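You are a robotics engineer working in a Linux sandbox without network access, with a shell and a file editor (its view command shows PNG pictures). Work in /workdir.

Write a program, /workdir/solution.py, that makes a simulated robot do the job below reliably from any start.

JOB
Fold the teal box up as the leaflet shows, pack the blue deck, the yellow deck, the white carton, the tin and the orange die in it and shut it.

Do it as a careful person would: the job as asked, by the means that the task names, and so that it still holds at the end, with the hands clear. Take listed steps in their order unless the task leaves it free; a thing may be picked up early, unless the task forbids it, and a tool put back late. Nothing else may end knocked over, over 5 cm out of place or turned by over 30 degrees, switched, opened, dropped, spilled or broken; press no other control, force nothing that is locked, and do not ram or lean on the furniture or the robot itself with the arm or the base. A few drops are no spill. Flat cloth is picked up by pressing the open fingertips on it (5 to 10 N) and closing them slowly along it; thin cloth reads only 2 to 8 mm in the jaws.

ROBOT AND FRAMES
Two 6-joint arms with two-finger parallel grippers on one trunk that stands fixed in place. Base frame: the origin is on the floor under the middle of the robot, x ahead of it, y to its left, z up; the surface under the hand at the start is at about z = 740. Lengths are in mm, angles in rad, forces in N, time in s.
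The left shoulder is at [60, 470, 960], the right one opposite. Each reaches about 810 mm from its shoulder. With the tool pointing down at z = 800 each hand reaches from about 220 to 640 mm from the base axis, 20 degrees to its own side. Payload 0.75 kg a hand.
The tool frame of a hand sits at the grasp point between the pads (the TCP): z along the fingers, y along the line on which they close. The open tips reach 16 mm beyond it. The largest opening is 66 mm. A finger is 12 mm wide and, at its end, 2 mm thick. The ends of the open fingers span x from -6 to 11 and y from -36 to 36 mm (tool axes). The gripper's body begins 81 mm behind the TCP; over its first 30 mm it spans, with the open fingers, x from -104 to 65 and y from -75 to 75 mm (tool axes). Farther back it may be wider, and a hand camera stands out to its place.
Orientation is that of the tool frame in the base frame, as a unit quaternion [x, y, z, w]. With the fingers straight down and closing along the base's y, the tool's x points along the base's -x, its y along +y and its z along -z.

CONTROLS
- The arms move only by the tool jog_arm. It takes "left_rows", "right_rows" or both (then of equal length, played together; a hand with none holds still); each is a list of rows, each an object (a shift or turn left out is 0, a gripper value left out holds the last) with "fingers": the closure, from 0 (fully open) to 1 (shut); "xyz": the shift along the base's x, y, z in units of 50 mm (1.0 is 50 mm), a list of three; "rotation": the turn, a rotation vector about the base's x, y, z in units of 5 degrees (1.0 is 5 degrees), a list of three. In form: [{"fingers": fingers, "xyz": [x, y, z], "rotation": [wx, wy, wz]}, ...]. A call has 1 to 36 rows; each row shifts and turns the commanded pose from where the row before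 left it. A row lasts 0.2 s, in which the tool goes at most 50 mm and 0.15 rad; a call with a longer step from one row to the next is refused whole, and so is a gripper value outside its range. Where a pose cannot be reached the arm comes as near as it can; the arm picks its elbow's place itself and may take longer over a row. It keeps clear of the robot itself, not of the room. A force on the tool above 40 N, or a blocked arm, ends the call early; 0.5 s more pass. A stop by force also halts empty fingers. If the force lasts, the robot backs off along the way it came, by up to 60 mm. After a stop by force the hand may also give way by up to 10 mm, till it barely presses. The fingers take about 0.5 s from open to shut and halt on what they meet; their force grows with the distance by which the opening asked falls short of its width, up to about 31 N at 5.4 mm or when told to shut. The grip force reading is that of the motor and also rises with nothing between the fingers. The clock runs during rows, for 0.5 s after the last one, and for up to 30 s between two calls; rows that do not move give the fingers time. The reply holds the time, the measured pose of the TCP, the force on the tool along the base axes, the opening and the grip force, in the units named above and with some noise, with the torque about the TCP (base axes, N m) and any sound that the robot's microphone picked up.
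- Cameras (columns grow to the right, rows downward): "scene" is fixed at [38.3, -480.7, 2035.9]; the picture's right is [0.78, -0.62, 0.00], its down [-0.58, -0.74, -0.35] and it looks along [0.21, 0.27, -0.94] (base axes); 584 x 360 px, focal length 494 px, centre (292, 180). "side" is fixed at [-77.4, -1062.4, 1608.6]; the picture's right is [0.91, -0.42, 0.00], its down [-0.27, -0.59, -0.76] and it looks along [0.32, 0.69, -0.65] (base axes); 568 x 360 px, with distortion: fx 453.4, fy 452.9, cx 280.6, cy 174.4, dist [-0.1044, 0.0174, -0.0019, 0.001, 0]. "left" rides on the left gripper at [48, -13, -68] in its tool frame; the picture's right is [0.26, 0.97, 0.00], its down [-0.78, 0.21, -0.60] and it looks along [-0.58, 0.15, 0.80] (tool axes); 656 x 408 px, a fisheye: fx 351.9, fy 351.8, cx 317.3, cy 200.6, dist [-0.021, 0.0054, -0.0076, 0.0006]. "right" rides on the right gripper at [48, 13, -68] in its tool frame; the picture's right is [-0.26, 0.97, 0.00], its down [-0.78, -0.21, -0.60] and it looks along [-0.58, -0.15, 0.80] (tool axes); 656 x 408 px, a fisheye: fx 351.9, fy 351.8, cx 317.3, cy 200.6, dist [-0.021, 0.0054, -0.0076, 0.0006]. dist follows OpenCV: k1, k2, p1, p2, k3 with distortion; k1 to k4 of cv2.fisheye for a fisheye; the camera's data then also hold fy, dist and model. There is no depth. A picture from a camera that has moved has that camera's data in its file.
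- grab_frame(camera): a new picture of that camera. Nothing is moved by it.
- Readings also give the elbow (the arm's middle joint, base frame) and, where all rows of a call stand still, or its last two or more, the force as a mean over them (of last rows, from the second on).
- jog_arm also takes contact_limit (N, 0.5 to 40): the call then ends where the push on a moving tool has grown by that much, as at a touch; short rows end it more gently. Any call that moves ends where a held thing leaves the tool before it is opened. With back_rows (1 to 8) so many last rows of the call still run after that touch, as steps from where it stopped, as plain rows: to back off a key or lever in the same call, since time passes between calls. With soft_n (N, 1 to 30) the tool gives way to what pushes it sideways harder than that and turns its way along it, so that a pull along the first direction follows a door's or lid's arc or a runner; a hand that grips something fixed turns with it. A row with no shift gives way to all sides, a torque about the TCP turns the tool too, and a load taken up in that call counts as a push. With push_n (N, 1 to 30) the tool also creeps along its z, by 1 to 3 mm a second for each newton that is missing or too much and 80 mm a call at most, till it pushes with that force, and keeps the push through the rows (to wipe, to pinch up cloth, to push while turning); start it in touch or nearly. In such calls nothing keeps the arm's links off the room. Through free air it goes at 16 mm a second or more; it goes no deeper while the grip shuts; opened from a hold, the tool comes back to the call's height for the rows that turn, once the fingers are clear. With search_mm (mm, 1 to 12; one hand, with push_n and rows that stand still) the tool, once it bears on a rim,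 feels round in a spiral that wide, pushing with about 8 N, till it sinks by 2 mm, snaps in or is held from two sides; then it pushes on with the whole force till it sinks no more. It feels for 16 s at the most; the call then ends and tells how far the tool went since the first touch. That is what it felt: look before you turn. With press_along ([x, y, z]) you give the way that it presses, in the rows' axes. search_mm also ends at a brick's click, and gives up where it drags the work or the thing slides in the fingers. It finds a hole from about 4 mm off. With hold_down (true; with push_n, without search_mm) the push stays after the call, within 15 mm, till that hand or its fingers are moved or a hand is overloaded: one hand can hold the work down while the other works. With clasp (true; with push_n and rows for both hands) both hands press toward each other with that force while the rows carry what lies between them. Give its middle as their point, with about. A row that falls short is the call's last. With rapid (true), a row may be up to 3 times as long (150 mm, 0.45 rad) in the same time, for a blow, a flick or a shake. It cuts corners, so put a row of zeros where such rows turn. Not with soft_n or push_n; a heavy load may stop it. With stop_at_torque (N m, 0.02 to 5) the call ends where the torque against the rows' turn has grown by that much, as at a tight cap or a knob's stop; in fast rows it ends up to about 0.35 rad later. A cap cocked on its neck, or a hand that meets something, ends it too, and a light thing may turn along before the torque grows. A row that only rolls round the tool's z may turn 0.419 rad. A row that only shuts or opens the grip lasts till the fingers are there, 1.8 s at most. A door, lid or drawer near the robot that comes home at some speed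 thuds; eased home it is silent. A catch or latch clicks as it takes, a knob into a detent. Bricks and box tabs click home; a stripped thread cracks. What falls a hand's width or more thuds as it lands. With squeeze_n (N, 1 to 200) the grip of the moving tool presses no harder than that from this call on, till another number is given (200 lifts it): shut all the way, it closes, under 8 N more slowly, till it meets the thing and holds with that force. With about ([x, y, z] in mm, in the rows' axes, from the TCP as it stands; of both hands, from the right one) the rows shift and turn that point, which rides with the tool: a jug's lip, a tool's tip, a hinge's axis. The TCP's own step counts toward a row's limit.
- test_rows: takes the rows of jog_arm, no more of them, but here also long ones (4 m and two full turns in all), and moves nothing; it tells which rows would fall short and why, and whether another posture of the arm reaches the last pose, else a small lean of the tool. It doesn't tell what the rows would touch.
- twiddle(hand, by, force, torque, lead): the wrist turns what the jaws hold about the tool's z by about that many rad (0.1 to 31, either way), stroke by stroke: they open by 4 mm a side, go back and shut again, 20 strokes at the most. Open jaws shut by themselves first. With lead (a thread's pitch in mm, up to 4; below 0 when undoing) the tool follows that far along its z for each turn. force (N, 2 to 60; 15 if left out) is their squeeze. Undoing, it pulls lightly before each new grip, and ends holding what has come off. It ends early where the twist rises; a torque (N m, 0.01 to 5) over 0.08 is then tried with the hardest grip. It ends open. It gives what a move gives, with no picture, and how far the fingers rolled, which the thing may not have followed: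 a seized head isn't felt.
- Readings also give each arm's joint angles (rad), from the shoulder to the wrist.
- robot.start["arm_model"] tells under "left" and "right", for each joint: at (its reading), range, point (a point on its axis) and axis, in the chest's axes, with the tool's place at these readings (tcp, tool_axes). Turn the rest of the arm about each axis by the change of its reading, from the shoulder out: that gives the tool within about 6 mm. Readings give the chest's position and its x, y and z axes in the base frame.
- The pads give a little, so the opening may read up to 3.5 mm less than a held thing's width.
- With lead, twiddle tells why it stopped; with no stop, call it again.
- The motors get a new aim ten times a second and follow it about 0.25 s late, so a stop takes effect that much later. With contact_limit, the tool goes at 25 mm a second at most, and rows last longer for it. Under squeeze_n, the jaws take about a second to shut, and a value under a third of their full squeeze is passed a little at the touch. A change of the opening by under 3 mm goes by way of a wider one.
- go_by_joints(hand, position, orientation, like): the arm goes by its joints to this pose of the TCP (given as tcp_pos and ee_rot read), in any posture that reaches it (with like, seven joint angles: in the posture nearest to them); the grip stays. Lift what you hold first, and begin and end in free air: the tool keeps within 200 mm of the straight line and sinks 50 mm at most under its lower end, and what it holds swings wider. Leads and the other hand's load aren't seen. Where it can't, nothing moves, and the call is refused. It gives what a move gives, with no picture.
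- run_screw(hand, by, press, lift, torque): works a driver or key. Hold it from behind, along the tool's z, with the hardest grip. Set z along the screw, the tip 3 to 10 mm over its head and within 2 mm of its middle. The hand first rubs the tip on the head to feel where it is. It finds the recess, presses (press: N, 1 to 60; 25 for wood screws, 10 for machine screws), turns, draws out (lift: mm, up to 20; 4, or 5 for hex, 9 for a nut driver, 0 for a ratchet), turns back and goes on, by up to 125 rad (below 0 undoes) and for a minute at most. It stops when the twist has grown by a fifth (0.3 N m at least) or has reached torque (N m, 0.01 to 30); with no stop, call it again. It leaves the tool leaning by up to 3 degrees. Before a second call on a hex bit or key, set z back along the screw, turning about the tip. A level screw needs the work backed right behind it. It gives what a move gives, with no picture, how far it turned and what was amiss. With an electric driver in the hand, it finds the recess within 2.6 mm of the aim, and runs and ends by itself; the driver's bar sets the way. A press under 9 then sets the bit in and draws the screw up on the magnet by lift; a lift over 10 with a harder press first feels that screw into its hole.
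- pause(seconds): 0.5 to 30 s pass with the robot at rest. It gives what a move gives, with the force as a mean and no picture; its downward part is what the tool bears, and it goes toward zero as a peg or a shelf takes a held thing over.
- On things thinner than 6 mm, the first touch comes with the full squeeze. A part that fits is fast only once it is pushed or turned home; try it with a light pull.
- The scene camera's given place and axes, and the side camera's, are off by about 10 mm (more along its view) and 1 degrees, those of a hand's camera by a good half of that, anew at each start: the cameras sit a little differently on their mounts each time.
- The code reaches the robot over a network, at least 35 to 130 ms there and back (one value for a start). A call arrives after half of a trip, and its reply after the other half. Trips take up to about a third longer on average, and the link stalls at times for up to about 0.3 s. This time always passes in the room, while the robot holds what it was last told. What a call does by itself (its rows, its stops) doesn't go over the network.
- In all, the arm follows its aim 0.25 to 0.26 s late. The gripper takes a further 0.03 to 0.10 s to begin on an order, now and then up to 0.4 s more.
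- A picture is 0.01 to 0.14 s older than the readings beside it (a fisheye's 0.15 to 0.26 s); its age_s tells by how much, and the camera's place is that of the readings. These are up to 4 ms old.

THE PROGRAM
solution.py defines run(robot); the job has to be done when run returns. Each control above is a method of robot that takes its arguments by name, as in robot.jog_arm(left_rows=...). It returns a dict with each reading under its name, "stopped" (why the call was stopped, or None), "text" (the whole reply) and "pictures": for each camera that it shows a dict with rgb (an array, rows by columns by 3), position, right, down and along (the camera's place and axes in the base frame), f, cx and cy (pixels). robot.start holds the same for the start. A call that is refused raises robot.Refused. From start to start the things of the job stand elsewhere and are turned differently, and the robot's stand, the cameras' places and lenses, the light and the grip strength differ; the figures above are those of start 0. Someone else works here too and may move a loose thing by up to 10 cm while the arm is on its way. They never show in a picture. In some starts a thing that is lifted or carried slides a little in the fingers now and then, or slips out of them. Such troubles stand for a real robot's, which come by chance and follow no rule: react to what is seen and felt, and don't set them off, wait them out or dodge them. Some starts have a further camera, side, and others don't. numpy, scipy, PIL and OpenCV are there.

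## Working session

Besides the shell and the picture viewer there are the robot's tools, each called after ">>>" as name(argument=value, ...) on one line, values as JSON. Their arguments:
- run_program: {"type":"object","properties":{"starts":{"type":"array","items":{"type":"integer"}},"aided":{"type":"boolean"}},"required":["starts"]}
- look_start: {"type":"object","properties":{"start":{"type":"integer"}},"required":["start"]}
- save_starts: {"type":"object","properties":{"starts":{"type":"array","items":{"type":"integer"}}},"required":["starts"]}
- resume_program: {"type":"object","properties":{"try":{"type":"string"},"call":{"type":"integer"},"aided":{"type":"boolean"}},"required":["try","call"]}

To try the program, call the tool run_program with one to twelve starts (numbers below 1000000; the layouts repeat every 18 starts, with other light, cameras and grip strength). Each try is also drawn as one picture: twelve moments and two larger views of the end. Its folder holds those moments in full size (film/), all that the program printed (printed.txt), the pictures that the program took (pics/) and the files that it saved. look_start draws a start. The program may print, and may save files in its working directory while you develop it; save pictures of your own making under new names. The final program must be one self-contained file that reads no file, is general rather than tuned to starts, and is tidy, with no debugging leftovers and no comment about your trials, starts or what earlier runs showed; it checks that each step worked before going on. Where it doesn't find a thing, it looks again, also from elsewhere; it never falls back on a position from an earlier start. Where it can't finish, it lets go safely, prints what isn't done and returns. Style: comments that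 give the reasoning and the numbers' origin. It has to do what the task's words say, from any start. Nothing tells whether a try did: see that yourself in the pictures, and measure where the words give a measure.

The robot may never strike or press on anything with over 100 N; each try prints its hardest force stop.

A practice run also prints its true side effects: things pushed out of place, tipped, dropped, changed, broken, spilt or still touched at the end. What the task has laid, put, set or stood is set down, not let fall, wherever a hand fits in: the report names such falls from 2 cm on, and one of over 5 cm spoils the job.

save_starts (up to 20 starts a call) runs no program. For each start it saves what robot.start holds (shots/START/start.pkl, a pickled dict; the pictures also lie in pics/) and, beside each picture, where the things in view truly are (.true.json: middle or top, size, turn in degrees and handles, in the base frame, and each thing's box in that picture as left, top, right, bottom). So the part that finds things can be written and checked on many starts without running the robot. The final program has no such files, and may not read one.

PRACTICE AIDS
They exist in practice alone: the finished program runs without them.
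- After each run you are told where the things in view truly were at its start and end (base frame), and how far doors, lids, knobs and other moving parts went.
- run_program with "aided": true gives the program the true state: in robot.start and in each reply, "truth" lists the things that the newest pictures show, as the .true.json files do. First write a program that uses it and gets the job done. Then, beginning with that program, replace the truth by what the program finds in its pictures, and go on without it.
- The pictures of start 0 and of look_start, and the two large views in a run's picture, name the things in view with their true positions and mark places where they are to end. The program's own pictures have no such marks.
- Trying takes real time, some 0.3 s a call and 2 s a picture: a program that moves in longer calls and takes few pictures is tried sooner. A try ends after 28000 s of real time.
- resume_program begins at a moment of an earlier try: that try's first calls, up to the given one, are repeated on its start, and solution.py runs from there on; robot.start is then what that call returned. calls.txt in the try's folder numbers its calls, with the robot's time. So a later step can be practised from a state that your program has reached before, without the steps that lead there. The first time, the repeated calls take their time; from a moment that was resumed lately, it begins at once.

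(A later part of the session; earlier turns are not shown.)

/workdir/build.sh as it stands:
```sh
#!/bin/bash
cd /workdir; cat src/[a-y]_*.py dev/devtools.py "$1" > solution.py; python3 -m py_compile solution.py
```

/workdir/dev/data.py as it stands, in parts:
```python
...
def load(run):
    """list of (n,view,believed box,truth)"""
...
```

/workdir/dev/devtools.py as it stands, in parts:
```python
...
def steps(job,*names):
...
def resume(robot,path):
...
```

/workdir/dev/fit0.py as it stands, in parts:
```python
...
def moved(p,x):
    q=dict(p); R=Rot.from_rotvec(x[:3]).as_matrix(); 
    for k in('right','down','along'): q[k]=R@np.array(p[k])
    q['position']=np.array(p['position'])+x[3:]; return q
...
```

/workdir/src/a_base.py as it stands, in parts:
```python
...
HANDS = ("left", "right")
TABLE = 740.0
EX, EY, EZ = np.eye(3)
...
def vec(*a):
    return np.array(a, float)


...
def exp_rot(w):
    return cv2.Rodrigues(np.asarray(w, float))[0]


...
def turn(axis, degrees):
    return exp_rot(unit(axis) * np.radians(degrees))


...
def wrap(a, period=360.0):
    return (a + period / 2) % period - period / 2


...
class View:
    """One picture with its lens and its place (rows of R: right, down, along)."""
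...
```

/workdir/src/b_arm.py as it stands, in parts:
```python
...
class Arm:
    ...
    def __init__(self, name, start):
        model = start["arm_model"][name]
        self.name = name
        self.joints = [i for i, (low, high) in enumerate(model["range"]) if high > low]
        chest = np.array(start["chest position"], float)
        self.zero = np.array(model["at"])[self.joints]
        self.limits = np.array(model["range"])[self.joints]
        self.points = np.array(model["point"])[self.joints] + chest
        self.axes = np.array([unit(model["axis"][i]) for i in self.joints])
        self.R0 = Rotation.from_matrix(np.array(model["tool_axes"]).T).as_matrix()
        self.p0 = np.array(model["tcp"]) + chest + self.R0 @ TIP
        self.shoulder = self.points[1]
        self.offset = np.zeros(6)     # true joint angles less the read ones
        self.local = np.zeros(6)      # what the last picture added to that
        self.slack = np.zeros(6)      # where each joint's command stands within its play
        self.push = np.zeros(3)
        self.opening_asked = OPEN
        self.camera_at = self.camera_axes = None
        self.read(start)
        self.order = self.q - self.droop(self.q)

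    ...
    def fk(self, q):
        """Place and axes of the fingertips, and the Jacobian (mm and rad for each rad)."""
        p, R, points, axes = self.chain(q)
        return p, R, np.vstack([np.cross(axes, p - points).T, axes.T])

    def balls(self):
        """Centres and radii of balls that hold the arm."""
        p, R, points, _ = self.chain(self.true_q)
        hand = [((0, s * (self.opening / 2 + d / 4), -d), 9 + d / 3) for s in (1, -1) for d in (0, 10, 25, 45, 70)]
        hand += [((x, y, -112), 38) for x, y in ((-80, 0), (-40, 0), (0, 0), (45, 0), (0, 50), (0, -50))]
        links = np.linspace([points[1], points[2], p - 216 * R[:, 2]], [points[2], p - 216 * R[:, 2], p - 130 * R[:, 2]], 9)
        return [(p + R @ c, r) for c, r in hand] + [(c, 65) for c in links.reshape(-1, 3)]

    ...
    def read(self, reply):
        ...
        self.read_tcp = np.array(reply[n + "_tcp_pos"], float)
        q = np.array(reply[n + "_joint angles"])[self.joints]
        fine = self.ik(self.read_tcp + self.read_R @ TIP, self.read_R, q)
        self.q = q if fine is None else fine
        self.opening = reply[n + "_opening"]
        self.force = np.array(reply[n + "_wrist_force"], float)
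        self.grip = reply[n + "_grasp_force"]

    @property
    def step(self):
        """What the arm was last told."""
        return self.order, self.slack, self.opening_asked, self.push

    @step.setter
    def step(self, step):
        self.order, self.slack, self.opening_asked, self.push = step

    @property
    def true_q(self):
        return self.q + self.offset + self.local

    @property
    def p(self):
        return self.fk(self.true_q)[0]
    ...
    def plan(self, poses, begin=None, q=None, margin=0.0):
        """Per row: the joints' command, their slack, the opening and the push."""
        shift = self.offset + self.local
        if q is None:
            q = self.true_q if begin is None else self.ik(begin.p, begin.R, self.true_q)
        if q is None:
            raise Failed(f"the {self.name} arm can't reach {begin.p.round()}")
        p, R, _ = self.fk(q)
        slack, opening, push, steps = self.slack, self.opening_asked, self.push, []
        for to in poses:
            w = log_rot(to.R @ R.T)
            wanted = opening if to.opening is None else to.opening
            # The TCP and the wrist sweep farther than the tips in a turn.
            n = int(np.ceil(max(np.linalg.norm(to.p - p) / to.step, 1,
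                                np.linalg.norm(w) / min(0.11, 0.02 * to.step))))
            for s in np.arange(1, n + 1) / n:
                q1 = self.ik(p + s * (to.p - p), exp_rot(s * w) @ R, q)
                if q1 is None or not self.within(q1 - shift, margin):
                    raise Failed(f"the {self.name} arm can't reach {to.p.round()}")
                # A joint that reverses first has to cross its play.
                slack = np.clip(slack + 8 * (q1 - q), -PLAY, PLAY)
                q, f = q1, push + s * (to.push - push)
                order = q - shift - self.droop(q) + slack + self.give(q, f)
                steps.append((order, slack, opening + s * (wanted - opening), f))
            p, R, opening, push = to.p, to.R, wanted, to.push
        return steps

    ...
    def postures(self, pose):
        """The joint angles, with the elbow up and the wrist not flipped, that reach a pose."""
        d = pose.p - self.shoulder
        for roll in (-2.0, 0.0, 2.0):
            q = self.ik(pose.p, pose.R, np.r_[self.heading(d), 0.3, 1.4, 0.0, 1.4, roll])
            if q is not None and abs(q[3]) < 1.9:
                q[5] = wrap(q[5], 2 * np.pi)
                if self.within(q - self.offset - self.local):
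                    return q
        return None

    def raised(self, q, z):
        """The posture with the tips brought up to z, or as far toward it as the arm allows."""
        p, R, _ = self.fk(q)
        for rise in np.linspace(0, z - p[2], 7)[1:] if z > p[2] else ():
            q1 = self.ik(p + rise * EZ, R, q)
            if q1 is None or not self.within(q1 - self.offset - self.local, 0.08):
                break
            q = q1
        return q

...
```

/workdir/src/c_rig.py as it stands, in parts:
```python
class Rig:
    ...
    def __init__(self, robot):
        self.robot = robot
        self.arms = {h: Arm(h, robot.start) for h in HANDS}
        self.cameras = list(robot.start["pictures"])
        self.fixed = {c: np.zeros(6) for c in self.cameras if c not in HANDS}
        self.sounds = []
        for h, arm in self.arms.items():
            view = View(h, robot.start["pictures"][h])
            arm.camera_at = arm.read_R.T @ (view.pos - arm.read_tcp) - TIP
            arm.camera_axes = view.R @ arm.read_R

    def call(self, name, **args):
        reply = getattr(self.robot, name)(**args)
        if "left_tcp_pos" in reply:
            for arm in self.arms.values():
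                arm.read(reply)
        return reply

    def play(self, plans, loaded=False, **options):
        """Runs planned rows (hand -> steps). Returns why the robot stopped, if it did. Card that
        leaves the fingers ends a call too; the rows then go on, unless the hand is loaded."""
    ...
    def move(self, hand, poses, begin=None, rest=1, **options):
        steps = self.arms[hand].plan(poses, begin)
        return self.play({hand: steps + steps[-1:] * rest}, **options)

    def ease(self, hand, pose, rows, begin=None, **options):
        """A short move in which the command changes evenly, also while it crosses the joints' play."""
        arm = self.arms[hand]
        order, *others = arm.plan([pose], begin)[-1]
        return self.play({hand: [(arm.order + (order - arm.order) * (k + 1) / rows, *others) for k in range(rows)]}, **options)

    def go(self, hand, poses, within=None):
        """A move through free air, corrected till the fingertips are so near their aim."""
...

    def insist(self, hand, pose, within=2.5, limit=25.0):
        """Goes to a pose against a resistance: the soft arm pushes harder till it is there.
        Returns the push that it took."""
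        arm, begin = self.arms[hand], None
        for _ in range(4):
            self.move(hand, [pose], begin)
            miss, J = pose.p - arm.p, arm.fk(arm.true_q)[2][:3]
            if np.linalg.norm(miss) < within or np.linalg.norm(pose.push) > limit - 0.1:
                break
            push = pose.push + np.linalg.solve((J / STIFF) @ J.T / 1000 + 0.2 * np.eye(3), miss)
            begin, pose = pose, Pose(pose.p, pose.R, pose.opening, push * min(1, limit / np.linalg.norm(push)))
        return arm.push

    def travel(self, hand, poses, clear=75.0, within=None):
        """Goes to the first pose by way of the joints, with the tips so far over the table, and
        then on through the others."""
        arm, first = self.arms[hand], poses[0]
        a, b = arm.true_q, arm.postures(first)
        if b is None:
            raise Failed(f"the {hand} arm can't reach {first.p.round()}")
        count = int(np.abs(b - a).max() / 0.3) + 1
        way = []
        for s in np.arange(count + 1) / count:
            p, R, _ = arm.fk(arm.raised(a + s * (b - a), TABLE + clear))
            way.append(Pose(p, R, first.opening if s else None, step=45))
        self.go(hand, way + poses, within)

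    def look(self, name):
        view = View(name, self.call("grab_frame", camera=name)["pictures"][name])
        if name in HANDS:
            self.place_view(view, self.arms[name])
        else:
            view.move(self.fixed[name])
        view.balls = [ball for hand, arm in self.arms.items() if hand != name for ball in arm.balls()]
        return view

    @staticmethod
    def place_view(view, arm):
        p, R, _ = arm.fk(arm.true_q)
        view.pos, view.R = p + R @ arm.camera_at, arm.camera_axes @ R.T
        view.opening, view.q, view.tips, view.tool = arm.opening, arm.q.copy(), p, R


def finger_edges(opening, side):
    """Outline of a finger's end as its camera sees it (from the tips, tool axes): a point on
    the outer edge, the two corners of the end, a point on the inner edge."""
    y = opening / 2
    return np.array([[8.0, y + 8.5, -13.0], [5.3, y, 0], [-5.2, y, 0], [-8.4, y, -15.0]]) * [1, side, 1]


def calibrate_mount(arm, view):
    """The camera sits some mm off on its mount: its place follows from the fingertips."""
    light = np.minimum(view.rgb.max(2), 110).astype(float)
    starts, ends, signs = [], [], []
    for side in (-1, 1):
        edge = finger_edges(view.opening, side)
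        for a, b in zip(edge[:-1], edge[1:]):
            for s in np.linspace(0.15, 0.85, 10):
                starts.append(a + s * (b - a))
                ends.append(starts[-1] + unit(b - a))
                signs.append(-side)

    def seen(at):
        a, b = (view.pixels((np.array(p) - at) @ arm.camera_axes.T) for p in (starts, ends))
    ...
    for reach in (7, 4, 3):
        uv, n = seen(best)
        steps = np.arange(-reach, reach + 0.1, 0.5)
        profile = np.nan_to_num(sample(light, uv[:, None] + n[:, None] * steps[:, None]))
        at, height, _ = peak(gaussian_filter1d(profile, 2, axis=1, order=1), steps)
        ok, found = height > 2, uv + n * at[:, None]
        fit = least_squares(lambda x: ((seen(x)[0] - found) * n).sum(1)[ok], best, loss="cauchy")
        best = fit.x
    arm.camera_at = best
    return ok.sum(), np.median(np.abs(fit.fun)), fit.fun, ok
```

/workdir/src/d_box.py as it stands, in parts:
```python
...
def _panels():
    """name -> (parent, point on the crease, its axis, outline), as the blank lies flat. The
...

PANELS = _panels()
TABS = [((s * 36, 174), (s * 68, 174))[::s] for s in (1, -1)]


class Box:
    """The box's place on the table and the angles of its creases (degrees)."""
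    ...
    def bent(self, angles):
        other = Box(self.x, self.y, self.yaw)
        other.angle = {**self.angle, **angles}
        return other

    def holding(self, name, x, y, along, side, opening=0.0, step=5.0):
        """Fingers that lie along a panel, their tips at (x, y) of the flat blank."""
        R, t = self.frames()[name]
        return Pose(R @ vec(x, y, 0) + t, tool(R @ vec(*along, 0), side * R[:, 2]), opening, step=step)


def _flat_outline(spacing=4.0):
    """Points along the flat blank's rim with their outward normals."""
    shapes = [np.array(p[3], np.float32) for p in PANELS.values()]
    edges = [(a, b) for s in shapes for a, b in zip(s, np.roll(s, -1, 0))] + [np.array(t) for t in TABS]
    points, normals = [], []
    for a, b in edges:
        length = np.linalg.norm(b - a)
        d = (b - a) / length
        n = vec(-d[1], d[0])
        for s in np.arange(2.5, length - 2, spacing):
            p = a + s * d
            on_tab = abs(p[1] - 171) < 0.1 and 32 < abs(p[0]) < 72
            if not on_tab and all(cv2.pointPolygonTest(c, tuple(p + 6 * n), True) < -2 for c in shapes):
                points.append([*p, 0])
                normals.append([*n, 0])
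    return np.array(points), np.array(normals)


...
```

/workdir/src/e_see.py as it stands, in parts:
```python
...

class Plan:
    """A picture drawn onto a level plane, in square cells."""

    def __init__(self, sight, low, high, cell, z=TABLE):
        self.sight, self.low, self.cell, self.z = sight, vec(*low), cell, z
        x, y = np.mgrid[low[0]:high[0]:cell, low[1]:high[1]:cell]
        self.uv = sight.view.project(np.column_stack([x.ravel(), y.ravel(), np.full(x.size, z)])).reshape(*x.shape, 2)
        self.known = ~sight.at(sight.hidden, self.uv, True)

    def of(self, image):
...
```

View /tmp/a.png

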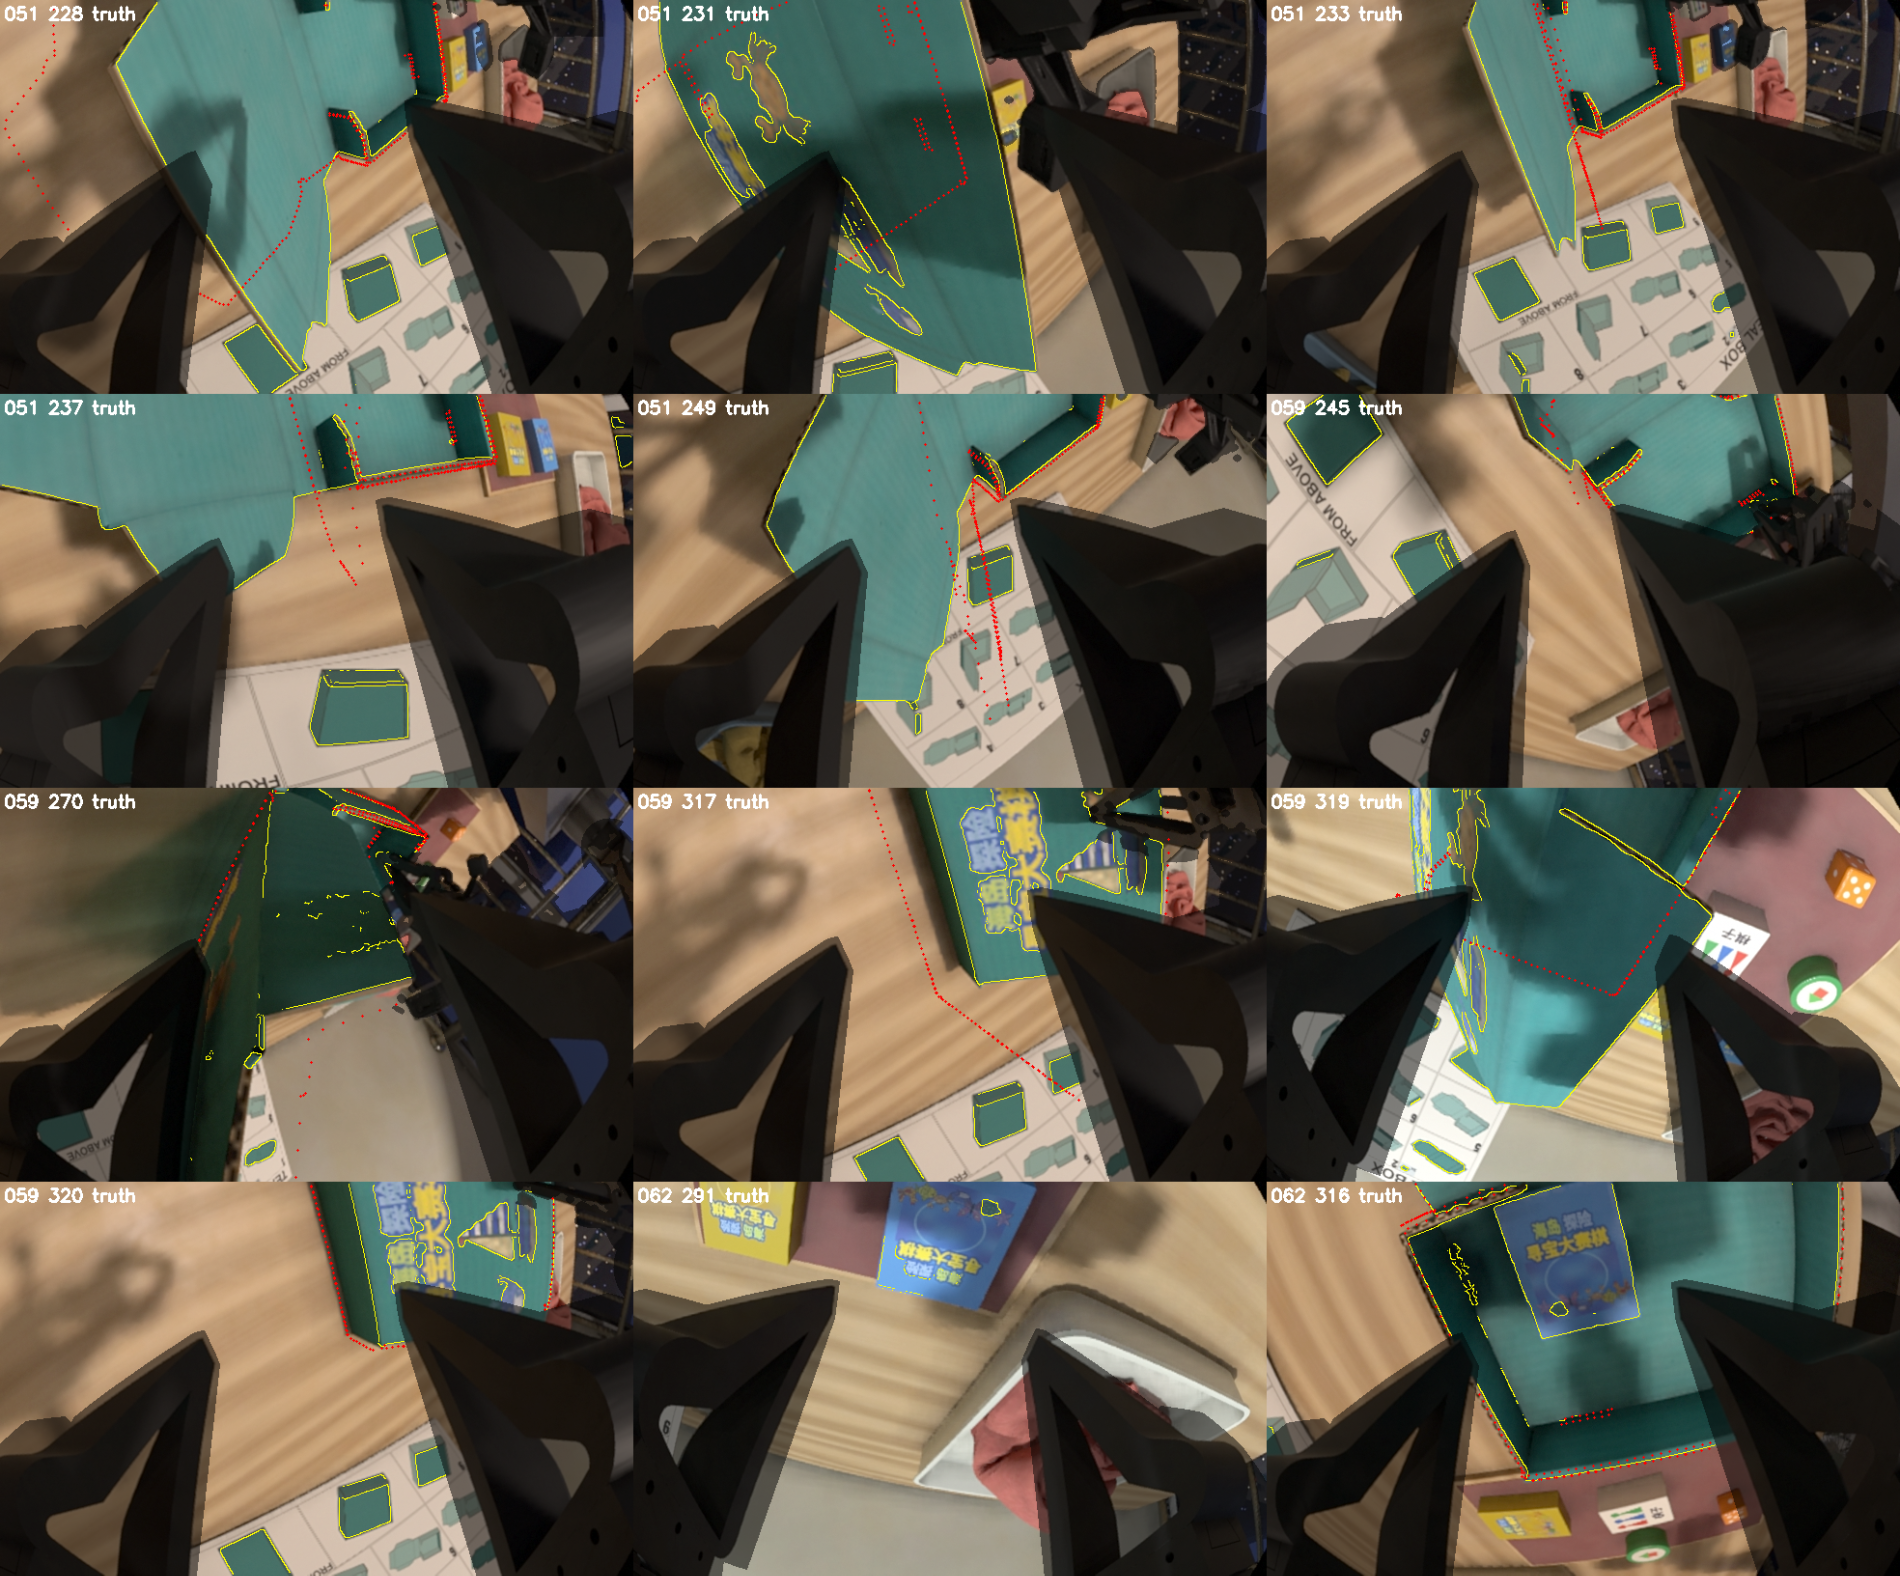

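```bash
cd /workdir; for r in 040_start7 051_start2 059_start2 060_start2 062_start2; do echo "--- $r"; cut -c1-150 runs/$r/printed.txt | grep -v '^$' | head -75; done
```

```text
--- 040_start7
. . b14 r25:-5/0 r39:-4/0   !! 28 stopped in row 2 (right hand): the force on the tool passed its limit at 40 N (the reading []
slipped [30r -108,-13,82 o66 F0,0,-2 | 464,-154 7]
. . . b16 r24:-1/6 r43:-1/8 r53:-1/5 r59:-1/10 [50r -106,-5,76 o65 F0,0,-2 | 474,-145 8 s-=25]
meet-2 r54:-0/5 r90:-8/1 [58r -101,-9,77 o64 F-1,0,-2 | 487,-143 7 s-=71]
[66r 0,-40,153 o66 F-3,-3,0 | 378,-172 0 s-=81]
. . . . b15 r23:-0/6 r40:-1/5 r49:-0/6 r54:-1/6 [83r 101,-13,72 o66 F0,0,-2 | 364,-172 -3 s+=23]
meet-2 r51:-3/7   !! 89 stopped in row 11 (right hand): the held thing left the tool; the commanded pose is now th []
slipped   !! 90 stopped in row 1 (right hand): the held thing left the tool; the commanded pose is now the []
[91r 89,-11,16 o38 F0,0,4 | 344,-174 -4 s+=61]
  !! 96 stopped in row 6 (right hand): the held thing left the tool; the commanded pose is now the []
[102r -3,-39,153 o66 F3,2,-1 | 300,-172 -4 s+=24]
== side_walls 102
[113r 73,84,79 o30 F-1,-1,-2 | 300,-172 -4]
[121r 72,-83,78 o30 F0,-1,-3 | 300,-172 -4]
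FAILED the right hand can't reach its work
--- 051_start2
[163l -55,153,47 o0 F-2,3,2 | 388,-120 -2 s-=89 fe-=86 T=34 F=51 be-=74 fe+=80]
[165l -49,104,57 o56 F0,0,2 | 388,-120 -2 T=42 F=70 fe+=85]
[167l -47,81,52 o60 F-1,3,2 | 388,-120 -2 I=3 fe-=89 F=86 fe+=91]
[169l -47,69,38 o57 F-1,1,5 | 388,-120 -2 I=10 T=61 F=89 fe+=97]
[171l -53,68,1 o30 F0,1,6 | 388,-120 -2 I=55 T=97 fe+=90]
[173l -53,73,1 o21 F3,-7,-1 | 388,-120 -2 I=80 T=84]
[176l -52,79,1 o10 F3,-6,-1 | 389,-120 -2 I=102 T=79]
[178l -52,79,1 o9 F3,-4,-3 | 389,-120 -2]
[180l -54,81,85 o40 F2,-6,-1 | 389,-120 -1 I=99]
  !! 186  ['heard: click, click']
[187l -31,78,44 o0 F0,1,24 | 389,-119 -1 s+=89]
[190r -80,-22,121 o46 F0,1,-3 | 390,-120 -1]
== roll_over 190
[199r -78,-42,24 o2 F6,4,-5 | 391,-120 0 be-=155]
[201r -58,-75,72 o30 F0,0,-2 | 390,-122 0 be-=92 be+=64]
[208r 80,-39,20 o3 F-10,-5,3 | 390,-122 0 be+=155]
[210r 61,-76,69 o30 F-1,1,-1 | 389,-123 -1 s+=92 be+=92]
== back_ears 211
[219l -45,80,43 o8 F0,1,-2 | 405,-110 0 T=82]
[223r -36,-302,44 o66 F-1,0,3 | 406,-112 0]
[226r -36,-268,31 o66 F2,-1,-2 | 404,-105 0 L=3]
[228r -31,-216,157 o66 F0,-2,-3 | 405,-106 0 L=13]
[231r -28,-9,184 o66 F-3,-2,0 | 405,-106 0 L=34]
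[233r -33,-238,251 o66 F0,-1,-2 | 406,-107 1]
== raise_lid 233
(1, 22)   !! 234  ['right hand out of reach, approached as far as the arm can: row 7 (row 7: the arm is stretched; short by 4.0 mm and 0.017 rad)']
[237r 111,-167,138 o49 F7,1,0 | 406,-107 1 L=15]
[241r 75,-164,142 o0 F3,1,-1 | 406,-108 1]
[243r 93,-161,215 o24 F1,0,-1 | 407,-108 1]
(1, 30)   !! 247  ["right hand out of reach, approached as far as the arm can: row 4 (row 4: the arm can't take that pose from this posture; short by 
  !! 248  ["right hand out of reach, approached as far as the arm can: row 1 (row 1: the arm can't take that pose from this posture; short by 18.0 mm 
[249r -105,-178,148 o50 F-1,-2,0 | 409,-107 2]
FAILED the right arm can't reach [ 299. -270.  882.]
--- 059_start2
[234r -37,-240,251 o66 F0,0,-2 | 405,-106 1 s-=89 I=99 fe-=90 T=82 F=90 be-=91 s+=92]
(B37 L14)(1, 20) [238r 114,-185,115 o56 F7,0,-2 | 406,-107 1 L=16]
[243r 82,-121,154 o2 F6,2,-2 | 407,-109 1 P=-5 w+=128]
[245r 110,-170,199 o30 F0,0,-3 | 407,-109 1 w+=72]
(B37 L9)[248r 82,-179,112 o66 F1,-1,2 | 407,-109 1 L=13 fe+=90]
[253r 67,-189,110 o13 F0,0,-1 | 404,-111 -1 w+=158]
[255r 70,-246,199 o56 F2,0,-2 | 404,-111 -1 w+=91]
(B39 L9)(1, 20) [261r -115,-193,111 o56 F-1,-2,1 | 404,-111 -1]
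[266r -75,-113,155 o2 F2,1,-1 | 405,-109 0 w-=128 L=16 P=-12]
[268r -104,-165,204 o30 F1,0,-1 | 404,-109 0 w-=73]
(B38 L10)[270r -82,-172,117 o66 F0,0,2 | 404,-109 0]
[276r -64,-178,114 o14 F0,1,1 | 407,-107 1 w-=156]
[278r -61,-234,203 o56 F0,1,-3 | 408,-107 1 w-=87]
(B39 L9)== wings 278
[283r 2,-241,104 o2 F-3,-1,1 | 408,-107 1 P=100]
[285r 3,-196,213 o30 F0,0,-1 | 408,-107 1 P=54]
(B32 L14)== flap 285
[289l -39,66,108 o40 F0,0,-3 | 357,-113 -1 I=96]
(B29 L15)== set_down 289
[294l -32,78,46 o0 F-4,3,26 | 357,-113 -1]
[297r -28,-85,150 o0 F-2,-2,0 | 357,-113 -1 B=70 L=26]
[298l -32,78,45 o0 F-4,4,28 | 357,-113 -1]
[300l -32,78,45 o0 F-2,3,26 | 357,-113 -1 B=91 L=32 be+=90]
[302l -31,78,45 o0 F-2,2,26 | 357,-113 -1 L=53]
[305l -29,65,122 o66 F0,-1,2 | 357,-113 -1]
[307l -33,46,102 o66 F-2,4,2 | 356,-112 -1]
[309l -23,22,105 o66 F-7,21,16 | 366,-112 -2 B=81 L=58 P=58]
[311l -21,21,101 o66 F-4,15,27 | 368,-112 -2 be-=88 B=78 L=63 P=61]
[313l -19,20,100 o66 F-7,23,26 | 369,-111 -2 P=65]
[315l -21,19,106 o66 F-3,8,29 | 368,-109 -1 L=59]
[317r -27,-167,155 o60 F0,-1,-3 | 368,-108 -1]
[319l -31,75,125 o66 F1,-4,0 | 360,-74 -1 L=48 P=54]
(B87 L48)[320r -29,-206,156 o60 F1,0,-1 | 360,-74 -1]
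(B87 L48)== shut 320
--- 060_start2
[291r 0,-149,260 o66 F-3,-2,-2 | 349,-111 -1 s-=89 I=96 fe-=90 T=83 F=89 be-=91 s+=92 P=58]
(B28 L14){'floor': 0.0, 'front': 89.4, 'top': 82.8, 'inner': 96.2, 'back': np.float64(28.498821352002466), 'lid': np.float64(14.040300558745004), 'fla
[294l -30,79,44 o0 F-4,11,24 | 349,-112 -1]
[297r -27,-87,150 o0 F-2,-2,0 | 350,-113 0 B=70 w-=101 L=26 w+=91]
[298l -29,78,44 o0 F-4,10,24 | 350,-113 0]
[300l -29,77,44 o0 F-3,9,24 | 350,-113 0 B=91 L=34 be+=90]
[302l -29,77,44 o0 F-3,9,23 | 350,-113 0 L=54]
[304l -31,127,89 o0 F1,-1,-3 | 350,-113 0]
[307l -31,73,133 o0 F-2,3,2 | 350,-113 0]
[309l -32,69,123 o0 F-1,2,2 | 348,-112 -1]
[311l -34,71,110 o0 F1,1,2 | 347,-112 0 L=58 P=68]
[313l -34,71,92 o0 F-1,3,2 | 347,-113 0 L=64 P=81]
[315l -31,68,65 o0 F-2,6,2 | 350,-113 0 B=88 L=75 P=99]
[317l -33,70,53 o0 F0,2,2 | 350,-112 0 L=80]
[319l -34,73,43 o0 F-1,3,5 | 348,-112 1 L=84 P=92]
[321l -34,73,43 o0 F1,1,5 | 348,-112 1 L=89 P=89]
[323l -37,66,38 o0 F-2,7,17 | 348,-112 1 L=95 P=84]
[325r -29,-163,154 o60 F0,1,-2 | 348,-112 1]
[327l -32,106,128 o50 F3,-2,-1 | 347,-111 1]
[328r -29,-164,155 o60 F0,1,-2 | 347,-111 1]
== shut 328
--- 062_start2
[291l 122,272,75 o66 F-1,1,0 | 349,-111 -1 I=96 T=83 F=89 w-=101 L=15 P=58 w+=91]
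<blue deck [124. 269.   9.] -86 0 True> left 20 [299l 123,266,18 o52 F-1,0,4 | 349,-111 -1]
[302l 37,26,13 o52 F-3,5,7 | 349,-112 -1 s-=89 fe-=90 B=28 s+=92 be+=90]
[304l 38,26,80 o66 F0,1,-2 | 349,-112 -1]
<blue deck [42. 20.  3.] 180 0 True> [307r 42,21,76 o66 F0,1,2 | 349,-112 -1 be-=91]
<blue deck [42. 20.  3.] 180 0 True> right 0 [311r 40,20,7 o52 F2,4,0 | 349,-112 -1]
[314r 34,-37,7 o52 F-1,0,7 | 349,-112 -1 fe+=90]
[316r 36,-36,85 o66 F0,0,-2 | 349,-112 -1]
<blue deck [ 34. -37.   3.] -179 0 True> [319l 122,171,75 o66 F-1,3,1 | 349,-112 -1]
<yellow deck [133. 172.   9.] -93 0 True> left 26 [324l 128,172,15 o52 F-4,4,1 | 349,-112 -1]
[327l -32,-30,11 o52 F-2,8,5 | 349,-113 0]
[329l -34,-29,79 o66 F1,0,-1 | 349,-113 0]
<yellow deck [-35. -38.   3.] -179 0 True> [332r 30,177,85 o66 F-3,-7,-1 | 349,-113 0]
<white carton [ 35. 171.   9.] -85 0 True> right 12 [340r 31,172,20 o40 F4,8,0 | 349,-113 0]
[343r 45,27,14 o40 F0,0,8 | 349,-113 0]
[345r 48,27,91 o66 F0,0,-2 | 349,-113 0]
<white carton [46. 28.  3.] 0 0 True> [348l 37,270,81 o66 F-2,3,1 | 349,-113 0]
<tin [ 35. 267.   9.] -90 0 True> left 12 [352l 32,270,19 o46 F-1,1,-1 | 349,-113 0]
[355l -46,34,13 o46 F-2,6,3 | 349,-113 0]
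[357l -44,35,87 o66 F0,0,-2 | 349,-113 0]
(B27 L15)<tin [-48.  29.   3.] -119 0 True> [359l -52,218,80 o66 F2,-3,-1 | 349,-113 0]
<orange die [-55. 219.   9.] -76 0 True> left 12 [363l -55,218,21 o24 F1,-1,5 | 349,-113 0]
[366l 2,25,14 o24 F-1,3,3 | 349,-113 0]
[368l 1,27,89 o66 F-1,1,-1 | 349,-113 0]
<orange die [-1. 24.  3.] -91 0 True> == pack 368
[374l -29,79,45 o0 F-2,5,25 | 349,-113 0]
[377r -29,-87,151 o0 F-3,-2,1 | 349,-113 0 B=68 L=27]
[378l -29,78,45 o0 F-1,4,23 | 349,-113 0]
[380l -29,78,45 o0 F0,4,24 | 349,-113 0 B=91 L=31]
[382l -29,78,45 o0 F0,3,23 | 349,-113 0 L=51]
[384l -32,127,91 o0 F1,-3,-2 | 349,-113 0]
[387l -30,66,140 o0 F-2,3,0 | 349,-113 0]
[389l -32,63,129 o0 F-2,4,2 | 349,-113 0]
[391l -32,65,117 o0 F0,0,3 | 348,-113 0 L=55 P=70]
[393l -32,67,93 o0 F0,2,3 | 349,-113 0 L=64 P=86]
[395l -32,67,66 o0 F-1,3,4 | 349,-114 0 B=85 L=78 P=97]
[397l -32,68,52 o0 F-1,3,2 | 349,-114 0 L=82]
[399l -32,69,42 o0 F0,3,4 | 350,-115 0]
[401l -28,71,41 o0 F0,4,6 | 353,-111 0 B=91 L=71]
[403l -26,70,40 o0 F-5,17,14 | 356,-111 1 I=92 T=87 B=86 L=89 P=101]
[405r -29,-166,156 o60 F-1,0,-3 | 355,-117 1]
[407l -32,102,127 o50 F2,-4,-1 | 356,-128 3 L=83 P=90]
[408r -44,-149,157 o60 F0,1,-2 | 356,-128 3]
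== shut 408
```

```bash
cd /workdir; cat > exp/e21.py <<'E'

def run(robot):
    job=resume(robot,'062_start2/ck_pack.pkl')
    steps(job,'shut')
E
./build.sh exp/e21.py
```

```text
(no output)
```

>>> resume_program(try="062_start2", call=368, aided=true)

```text
start 2: the program ran to its end; ended at 942 s after 36 calls; force stops 0; side effects: none; picture: runs/063_start2/film.png
truly, at the start (base frame, mm): teal box middle [419.0, -180.0, 741.0], turned 177.0 degrees; blue deck middle [484.0, 151.0, 758.0], turned -87.0 degrees; teal box inside top [418.0, -182.0, 743.0], turned 177.0 degrees; yellow deck middle [483.0, 55.0, 758.0], turned -94.0 degrees; white carton middle [383.0, 56.0, 762.0], turned -85.0 degrees; tin middle [384.0, 152.0, 761.0], turned -90.0 degrees; orange die middle [293.0, 104.0, 761.0], turned -76.0 degrees; red parts board middle [388.0, 104.0, 744.0], turned -90.0 degrees; teal box right side middle [301.0, -174.0, 741.0], turned to 0.0 degrees (shut 90.0, open 0.0); teal box inner wall middle [427.0, -28.0, 741.0], turned to 0.0 degrees (shut 90.0, open 0.0); teal box right front ear middle [306.0, -69.0, 741.0], turned to -0.0 degrees (shut 90.0, open 0.0); teal box wall top middle [425.0, -52.0, 741.0], turned to -0.0 degrees (shut 90.0, open 0.0); teal box front wall middle [424.0, -77.0, 741.0], turned to -0.0 degrees (shut 90.0, open 0.0); teal box right back ear middle [295.0, -276.0, 741.0], turned to 0.0 degrees (shut 90.0, open 0.0); teal box back wall middle [413.0, -283.0, 741.0], turned to -0.0 degrees (shut 90.0, open 0.0); teal box left side middle [537.0, -187.0, 741.0], turned to 0.0 degrees (shut 90.0, open 0.0)
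truly, at the end (base frame, mm): teal box middle [349.0, -115.0, 741.0], turned 179.0 degrees; teal box inside top [349.0, -116.0, 743.0], turned 179.0 degrees; yellow deck middle [313.0, -153.0, 752.0], turned 180.0 degrees; white carton middle [395.0, -88.0, 756.0], turned 0.0 degrees; tin middle [298.0, -87.0, 755.0], turned -119.0 degrees; orange die middle [348.0, -91.0, 755.0], turned -90.0 degrees; teal box wall top middle [350.0, -36.0, 785.0], turned to 82.9 degrees (shut 90.0, open 0.0); teal box front wall middle [350.0, -33.0, 763.0], turned to 89.3 degrees (shut 90.0, open 0.0); teal box right front ear middle [280.0, -36.0, 763.0], turned to 89.5 degrees (shut 90.0, open 0.0); teal box lid flap middle [350.0, -45.0, 767.0], turned to 86.4 degrees (shut 90.0, open 0.0); teal box inner wall middle [350.0, -40.0, 764.0], turned to 96.1 degrees (shut 90.0, open 0.0); red parts board middle [389.0, 106.0, 744.0], turned -90.0 degrees; teal box back wall middle [348.0, -197.0, 763.0], turned to 87.1 degrees (shut 90.0, open 0.0); teal box lid middle [349.0, -122.0, 784.0], turned to 93.0 degrees (shut 90.0, open 0.0); teal box right back ear middle [276.0, -192.0, 763.0], turned to 89.4 degrees (shut 90.0, open 0.0); teal box right lid wing middle [260.0, -118.0, 768.0], turned to 99.9 degrees (shut 90.0, open 0.0)
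truly, parts that move: teal box right side turns from 90 (shut) to 0 (open) degrees: 0 at the start, 0 to 89.1 on the way, 89.1 at the end; teal box inner wall turns from 90 (shut) to 0 (open) degrees: 0 at the start, 0 to 96.2 on the way, 96.1 at the end; teal box right front ear turns from 90 (shut) to 0 (open) degrees: -0 at the start, -0 to 90.6 on the way, 89.5 at the end; teal box wall top turns from 90 (shut) to 0 (open) degrees: -0 at the start, -0 to 82.9 on the way, 82.9 at the end; teal box front wall turns from 90 (shut) to 0 (open) degrees: -0 at the start, -0 to 90.6 on the way, 89.3 at the end; teal box right back ear turns from 90 (shut) to 0 (open) degrees: 0 at the start, 0 to 91.3 on the way, 89.4 at the end; teal box back wall turns from 90 (shut) to 0 (open) degrees: -0 at the start, -0 to 90.6 on the way, 87.1 at the end; teal box left side turns from 90 (shut) to 0 (open) degrees: 0 at the start, 0 to 91.5 on the way, 91.4 at the end
[374l -30,78,46 o0 F-1,4,24 | 349,-112 0 s-=89 I=96 fe-=91 T=83 F=91 s+=92 L=15 P=58]
[380l -32,151,121 o66 F2,-4,-2 | 349,-112 0 be-=90 B=91 w-=101 L=51 be+=90 w+=91]
[383l -30,51,152 o38 F-2,3,0 | 349,-112 0]
[385l -31,48,142 o38 F-3,4,2 | 349,-112 0]
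[387l -31,47,131 o38 F2,0,3 | 349,-112 0 L=56 P=72]
[389l -32,50,107 o38 F-1,2,3 | 348,-113 0 B=87 L=66 P=86]
[391l -31,49,81 o38 F-1,3,4 | 349,-113 0 L=77 P=102]
[393l -30,49,71 o38 F0,2,2 | 350,-115 -1 L=81]
[395l -30,47,59 o39 F-2,9,2 | 350,-116 -1 P=99]
[397l -31,50,51 o38 F-3,4,2 | 349,-115 -1 L=89 P=89]
[399l -32,56,44 o43 F1,-1,11 | 349,-115 -1 L=93 P=86]
[401r -27,-169,157 o60 F1,1,-2 | 349,-115 -1]
[403l -31,131,129 o66 F2,-3,0 | 349,-115 -1]
[404r -26,-166,159 o60 F1,0,-2 | 349,-115 -1]
== shut 404
```

View /workdir/runs/063_start2/film.png

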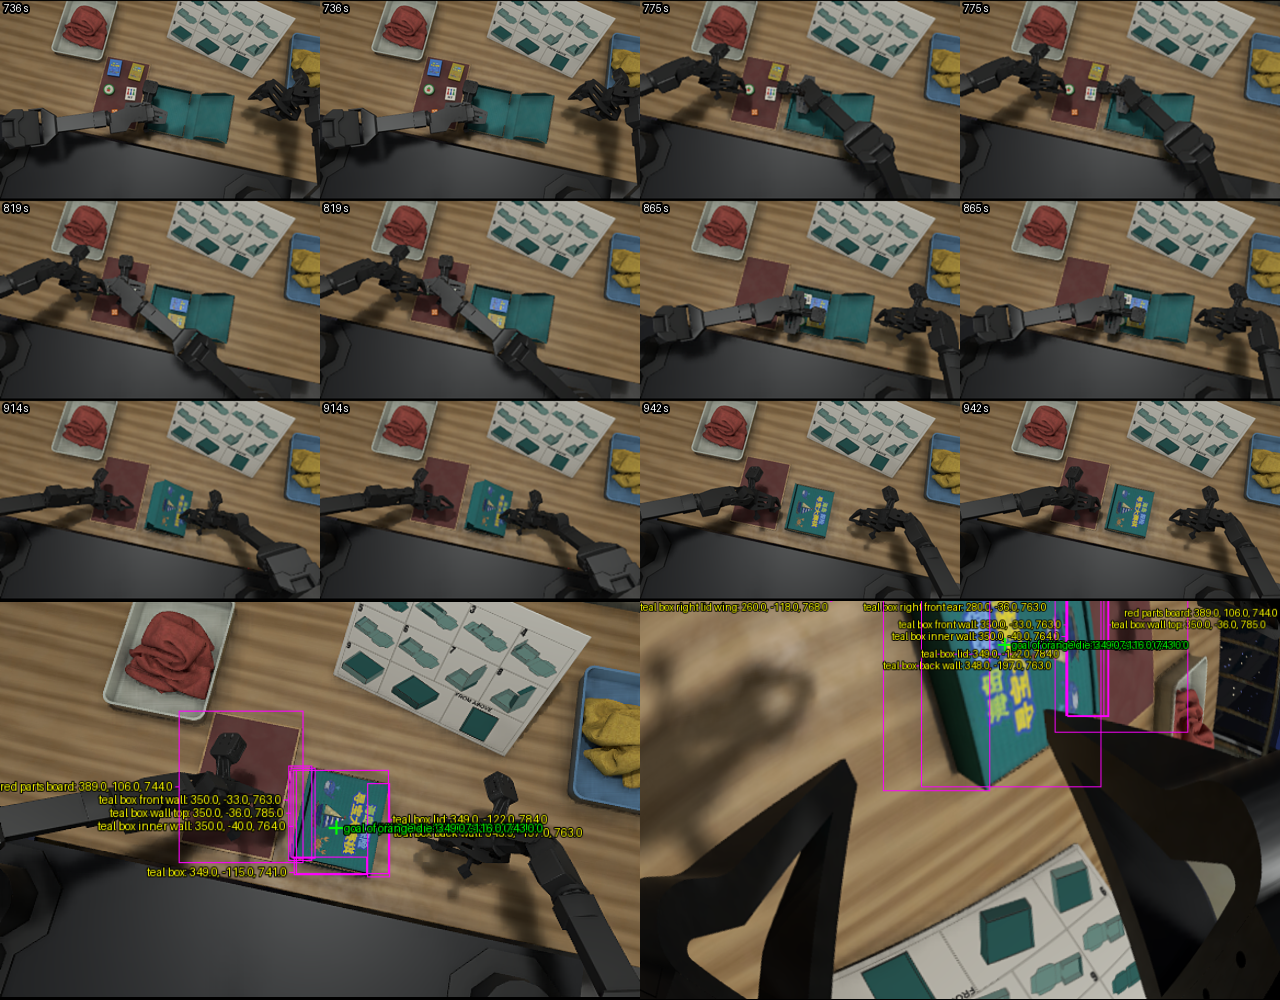

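```bash
cd /workdir; cp -r src dev/src_v5; cp dev/devtools.py dev/devtools_v5.py; rm src/e_cal.py
python3 - <<'E'
import re
p='/workdir/src/d_box.py'; s=open(p).read()
s=s[:s.index('\n\ndef _flat_outline')]
s=s.replace('''PANELS = _panels()
TABS = [((s * 36, 174), (s * 68, 174))[::s] for s in (1, -1)]
''','''PANELS = _panels()
''')
s=s.replace('''    def holding(self, name, x, y, along''','''    def moved(self, x, y, yaw):
        return Box(x, y, yaw).bent(self.angle)

    def toward(self, other, share):
        return self.moved(*(self.place + share * (other.place - self.place)))

    def off(self, other):
        """How far the walls lie from those of another box, at the most."""
        return np.hypot(self.x - other.x, self.y - other.y) + 2.2 * abs(wrap(self.yaw - other.yaw))

    def holding(self, name, x, y, along''')
s=s.replace('''    @property
    def R(self):
        return turn(EZ, self.yaw)
''','''    @property
    def place(self):
        return vec(self.x, self.y, self.yaw)

    @property
    def R(self):
        return turn(EZ, self.yaw)
''')
open(p,'w').write(s)

p='/workdir/src/c_rig.py'; s=open(p).read()
s=s[:s.index('    def ease(')]+s[s.index('    def go('):]
s=s[:s.index('    def insist(')]+s[s.index('    def travel('):]
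s=s.replace('''        self.cameras = list(robot.start["pictures"])
        self.fixed = {c: np.zeros(6) for c in self.cameras if c not in HANDS}
        self.sounds = []
''','''        self.scene_shift = np.zeros(6)
        self.clicks = 0
''')
s=s.replace('''            arm.camera_axes = view.R @ arm.read_R
''','''            arm.camera_axes = view.R @ arm.read_R
            calibrate_mount(arm, view)
''')
s=s.replace('''                arm.read(reply)
        return reply
''','''                arm.read(reply)
        self.clicks += reply["text"].partition("heard:")[2].partition("\\n")[0].count("click")
        return reply
''')
s=s.replace('''    def look(self, name):
        view = View(name, self.call("grab_frame", camera=name)["pictures"][name])
        if name in HANDS:
            self.place_view(view, self.arms[name])
        else:
            view.move(self.fixed[name])
        view.balls = [ball for hand, arm in self.arms.items() if hand != name for ball in arm.balls()]
        return view

    @staticmethod
    def place_view(view, arm):
        p, R, _ = arm.fk(arm.true_q)
        view.pos, view.R = p + R @ arm.camera_at, arm.camera_axes @ R.T
        view.opening, view.q, view.tips, view.tool = arm.opening, arm.q.copy(), p, R
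''','''    def look(self, name):
        view = View(name, self.call("grab_frame", camera=name)["pictures"][name])
        if name in HANDS:
            arm = self.arms[name]
            view.tips, view.tool, view.opening = arm.p, arm.R, arm.opening
            view.pos, view.R = arm.p + arm.R @ arm.camera_at, arm.camera_axes @ arm.R.T
        else:
            view.move(self.scene_shift)
        view.balls = [ball for hand, arm in self.arms.items() if hand != name for ball in arm.balls()]
        return view
''')
s=s.replace('edge = finger_edges(view.opening, side)','edge = finger_edges(arm.opening, side)')
s=s.replace('''    arm.camera_at = best
    return ok.sum(), np.median(np.abs(fit.fun)), fit.fun, ok
''','''    arm.camera_at = best
''')
open(p,'w').write(s)

p='/workdir/src/b_arm.py'; s=open(p).read()
s=s.replace('''        self.local = np.zeros(6)      # what the last picture added to that
''','').replace(' + self.local','').replace(' - self.local','')
s=s.replace('''        shift = self.offset
''','').replace('q1 - shift','q1 - self.offset').replace('q - shift','q - self.offset')
open(p,'w').write(s)

p='/workdir/src/e_see.py'; s=open(p).read()
s=s.replace('''class Plan:
''','''class Sighting:
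    """What a fit to the flat blank tells about the arm that took the picture."""

    def __init__(self, arm, fit):
        self.arm, self.q, self.fit = arm, arm.q.copy(), fit
        # The joints' play leaves about 2 mm and a third of a degree that no offset explains.
        spread = np.linalg.inv(fit.information)[:6, :6] + np.diag(vec(2, 2, 0.35, 2, 0.35, 0.35) ** 2)
        self.weights = np.linalg.inv(np.linalg.cholesky(spread))

    def errors(self, offset, place):
        """The fit that these joint offsets and this place of the blank would give, less the real one."""
        view, (p, R, _) = self.fit.view, self.arm.fk(self.q + offset)
        wrong = view.tool @ R.T
        lean = np.cross(EZ, wrong[:, 2])
        level = exp_rot(-lean) @ wrong
        x, y, z = level @ (vec(*place[:2], TABLE) - p) + view.tips
        yaw = place[2] + np.degrees(np.arctan2(level[1, 0], level[0, 0]))
        return self.weights @ (np.r_[x, y, yaw, z - TABLE, np.degrees(lean[:2])] - self.fit.x[:6])


def calibrate_joints(arms, sightings, place):
    """Sets the joints' offsets so that all pictures show one blank, flat on the table. Gives the
    blank's place and the worst error that is left (in standard deviations)."""
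    def errors(x):
        offsets = dict(zip(arms, x[3:].reshape(2, 6)))
        return np.concatenate([s.errors(offsets[s.arm], x[:3]) for s in sightings] + [x[3:] / 0.04, (x[:3] - place) / 100])
    fit = least_squares(errors, np.concatenate([place] + [arm.offset for arm in arms]), loss="soft_l1", x_scale="jac")
    for arm, offset in zip(arms, fit.x[3:].reshape(2, 6)):
        arm.offset = offset
    return fit.x[:3], np.abs(fit.fun).max()


class Plan:
''')
open(p,'w').write(s)
E
grep -n "local" src/b_arm.py; python3 - <<'E'
import json
d=json.load(open('/workdir/shots/5/pics/000_scene.true.json'))
print([t['name'] for t in d['things']]); print([t for t in d['things'] if t['name'] in('tin','red parts board')])
E
```

```text
['teal box', 'blue deck', 'teal box inside', 'yellow deck', 'white carton', 'tin', 'orange die', 'red parts board', 'teal box front wall', 'teal box wall top', 'teal box inner wall', 'teal box right front ear', 'teal box left front ear', 'teal box right side', 'teal box left side', 'teal box back wall']
[{'name': 'tin', 'centre': [464.0, 52.0, 761.0], 'size': [47.0, 47.0, 24.0], 'yaw': -178.0, 'tilt': 0, 'foot_top_z': [749.0, 773.0], 'box': [365, 248, 387, 269]}, {'name': 'red parts board', 'centre': [416.0, 45.0, 744.0], 'size': [200.0, 300.0, 9.0], 'yaw': -178.0, 'tilt': 0, 'foot_top_z': [740.0, 749.0], 'box': [308, 190, 440, 290]}]
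```

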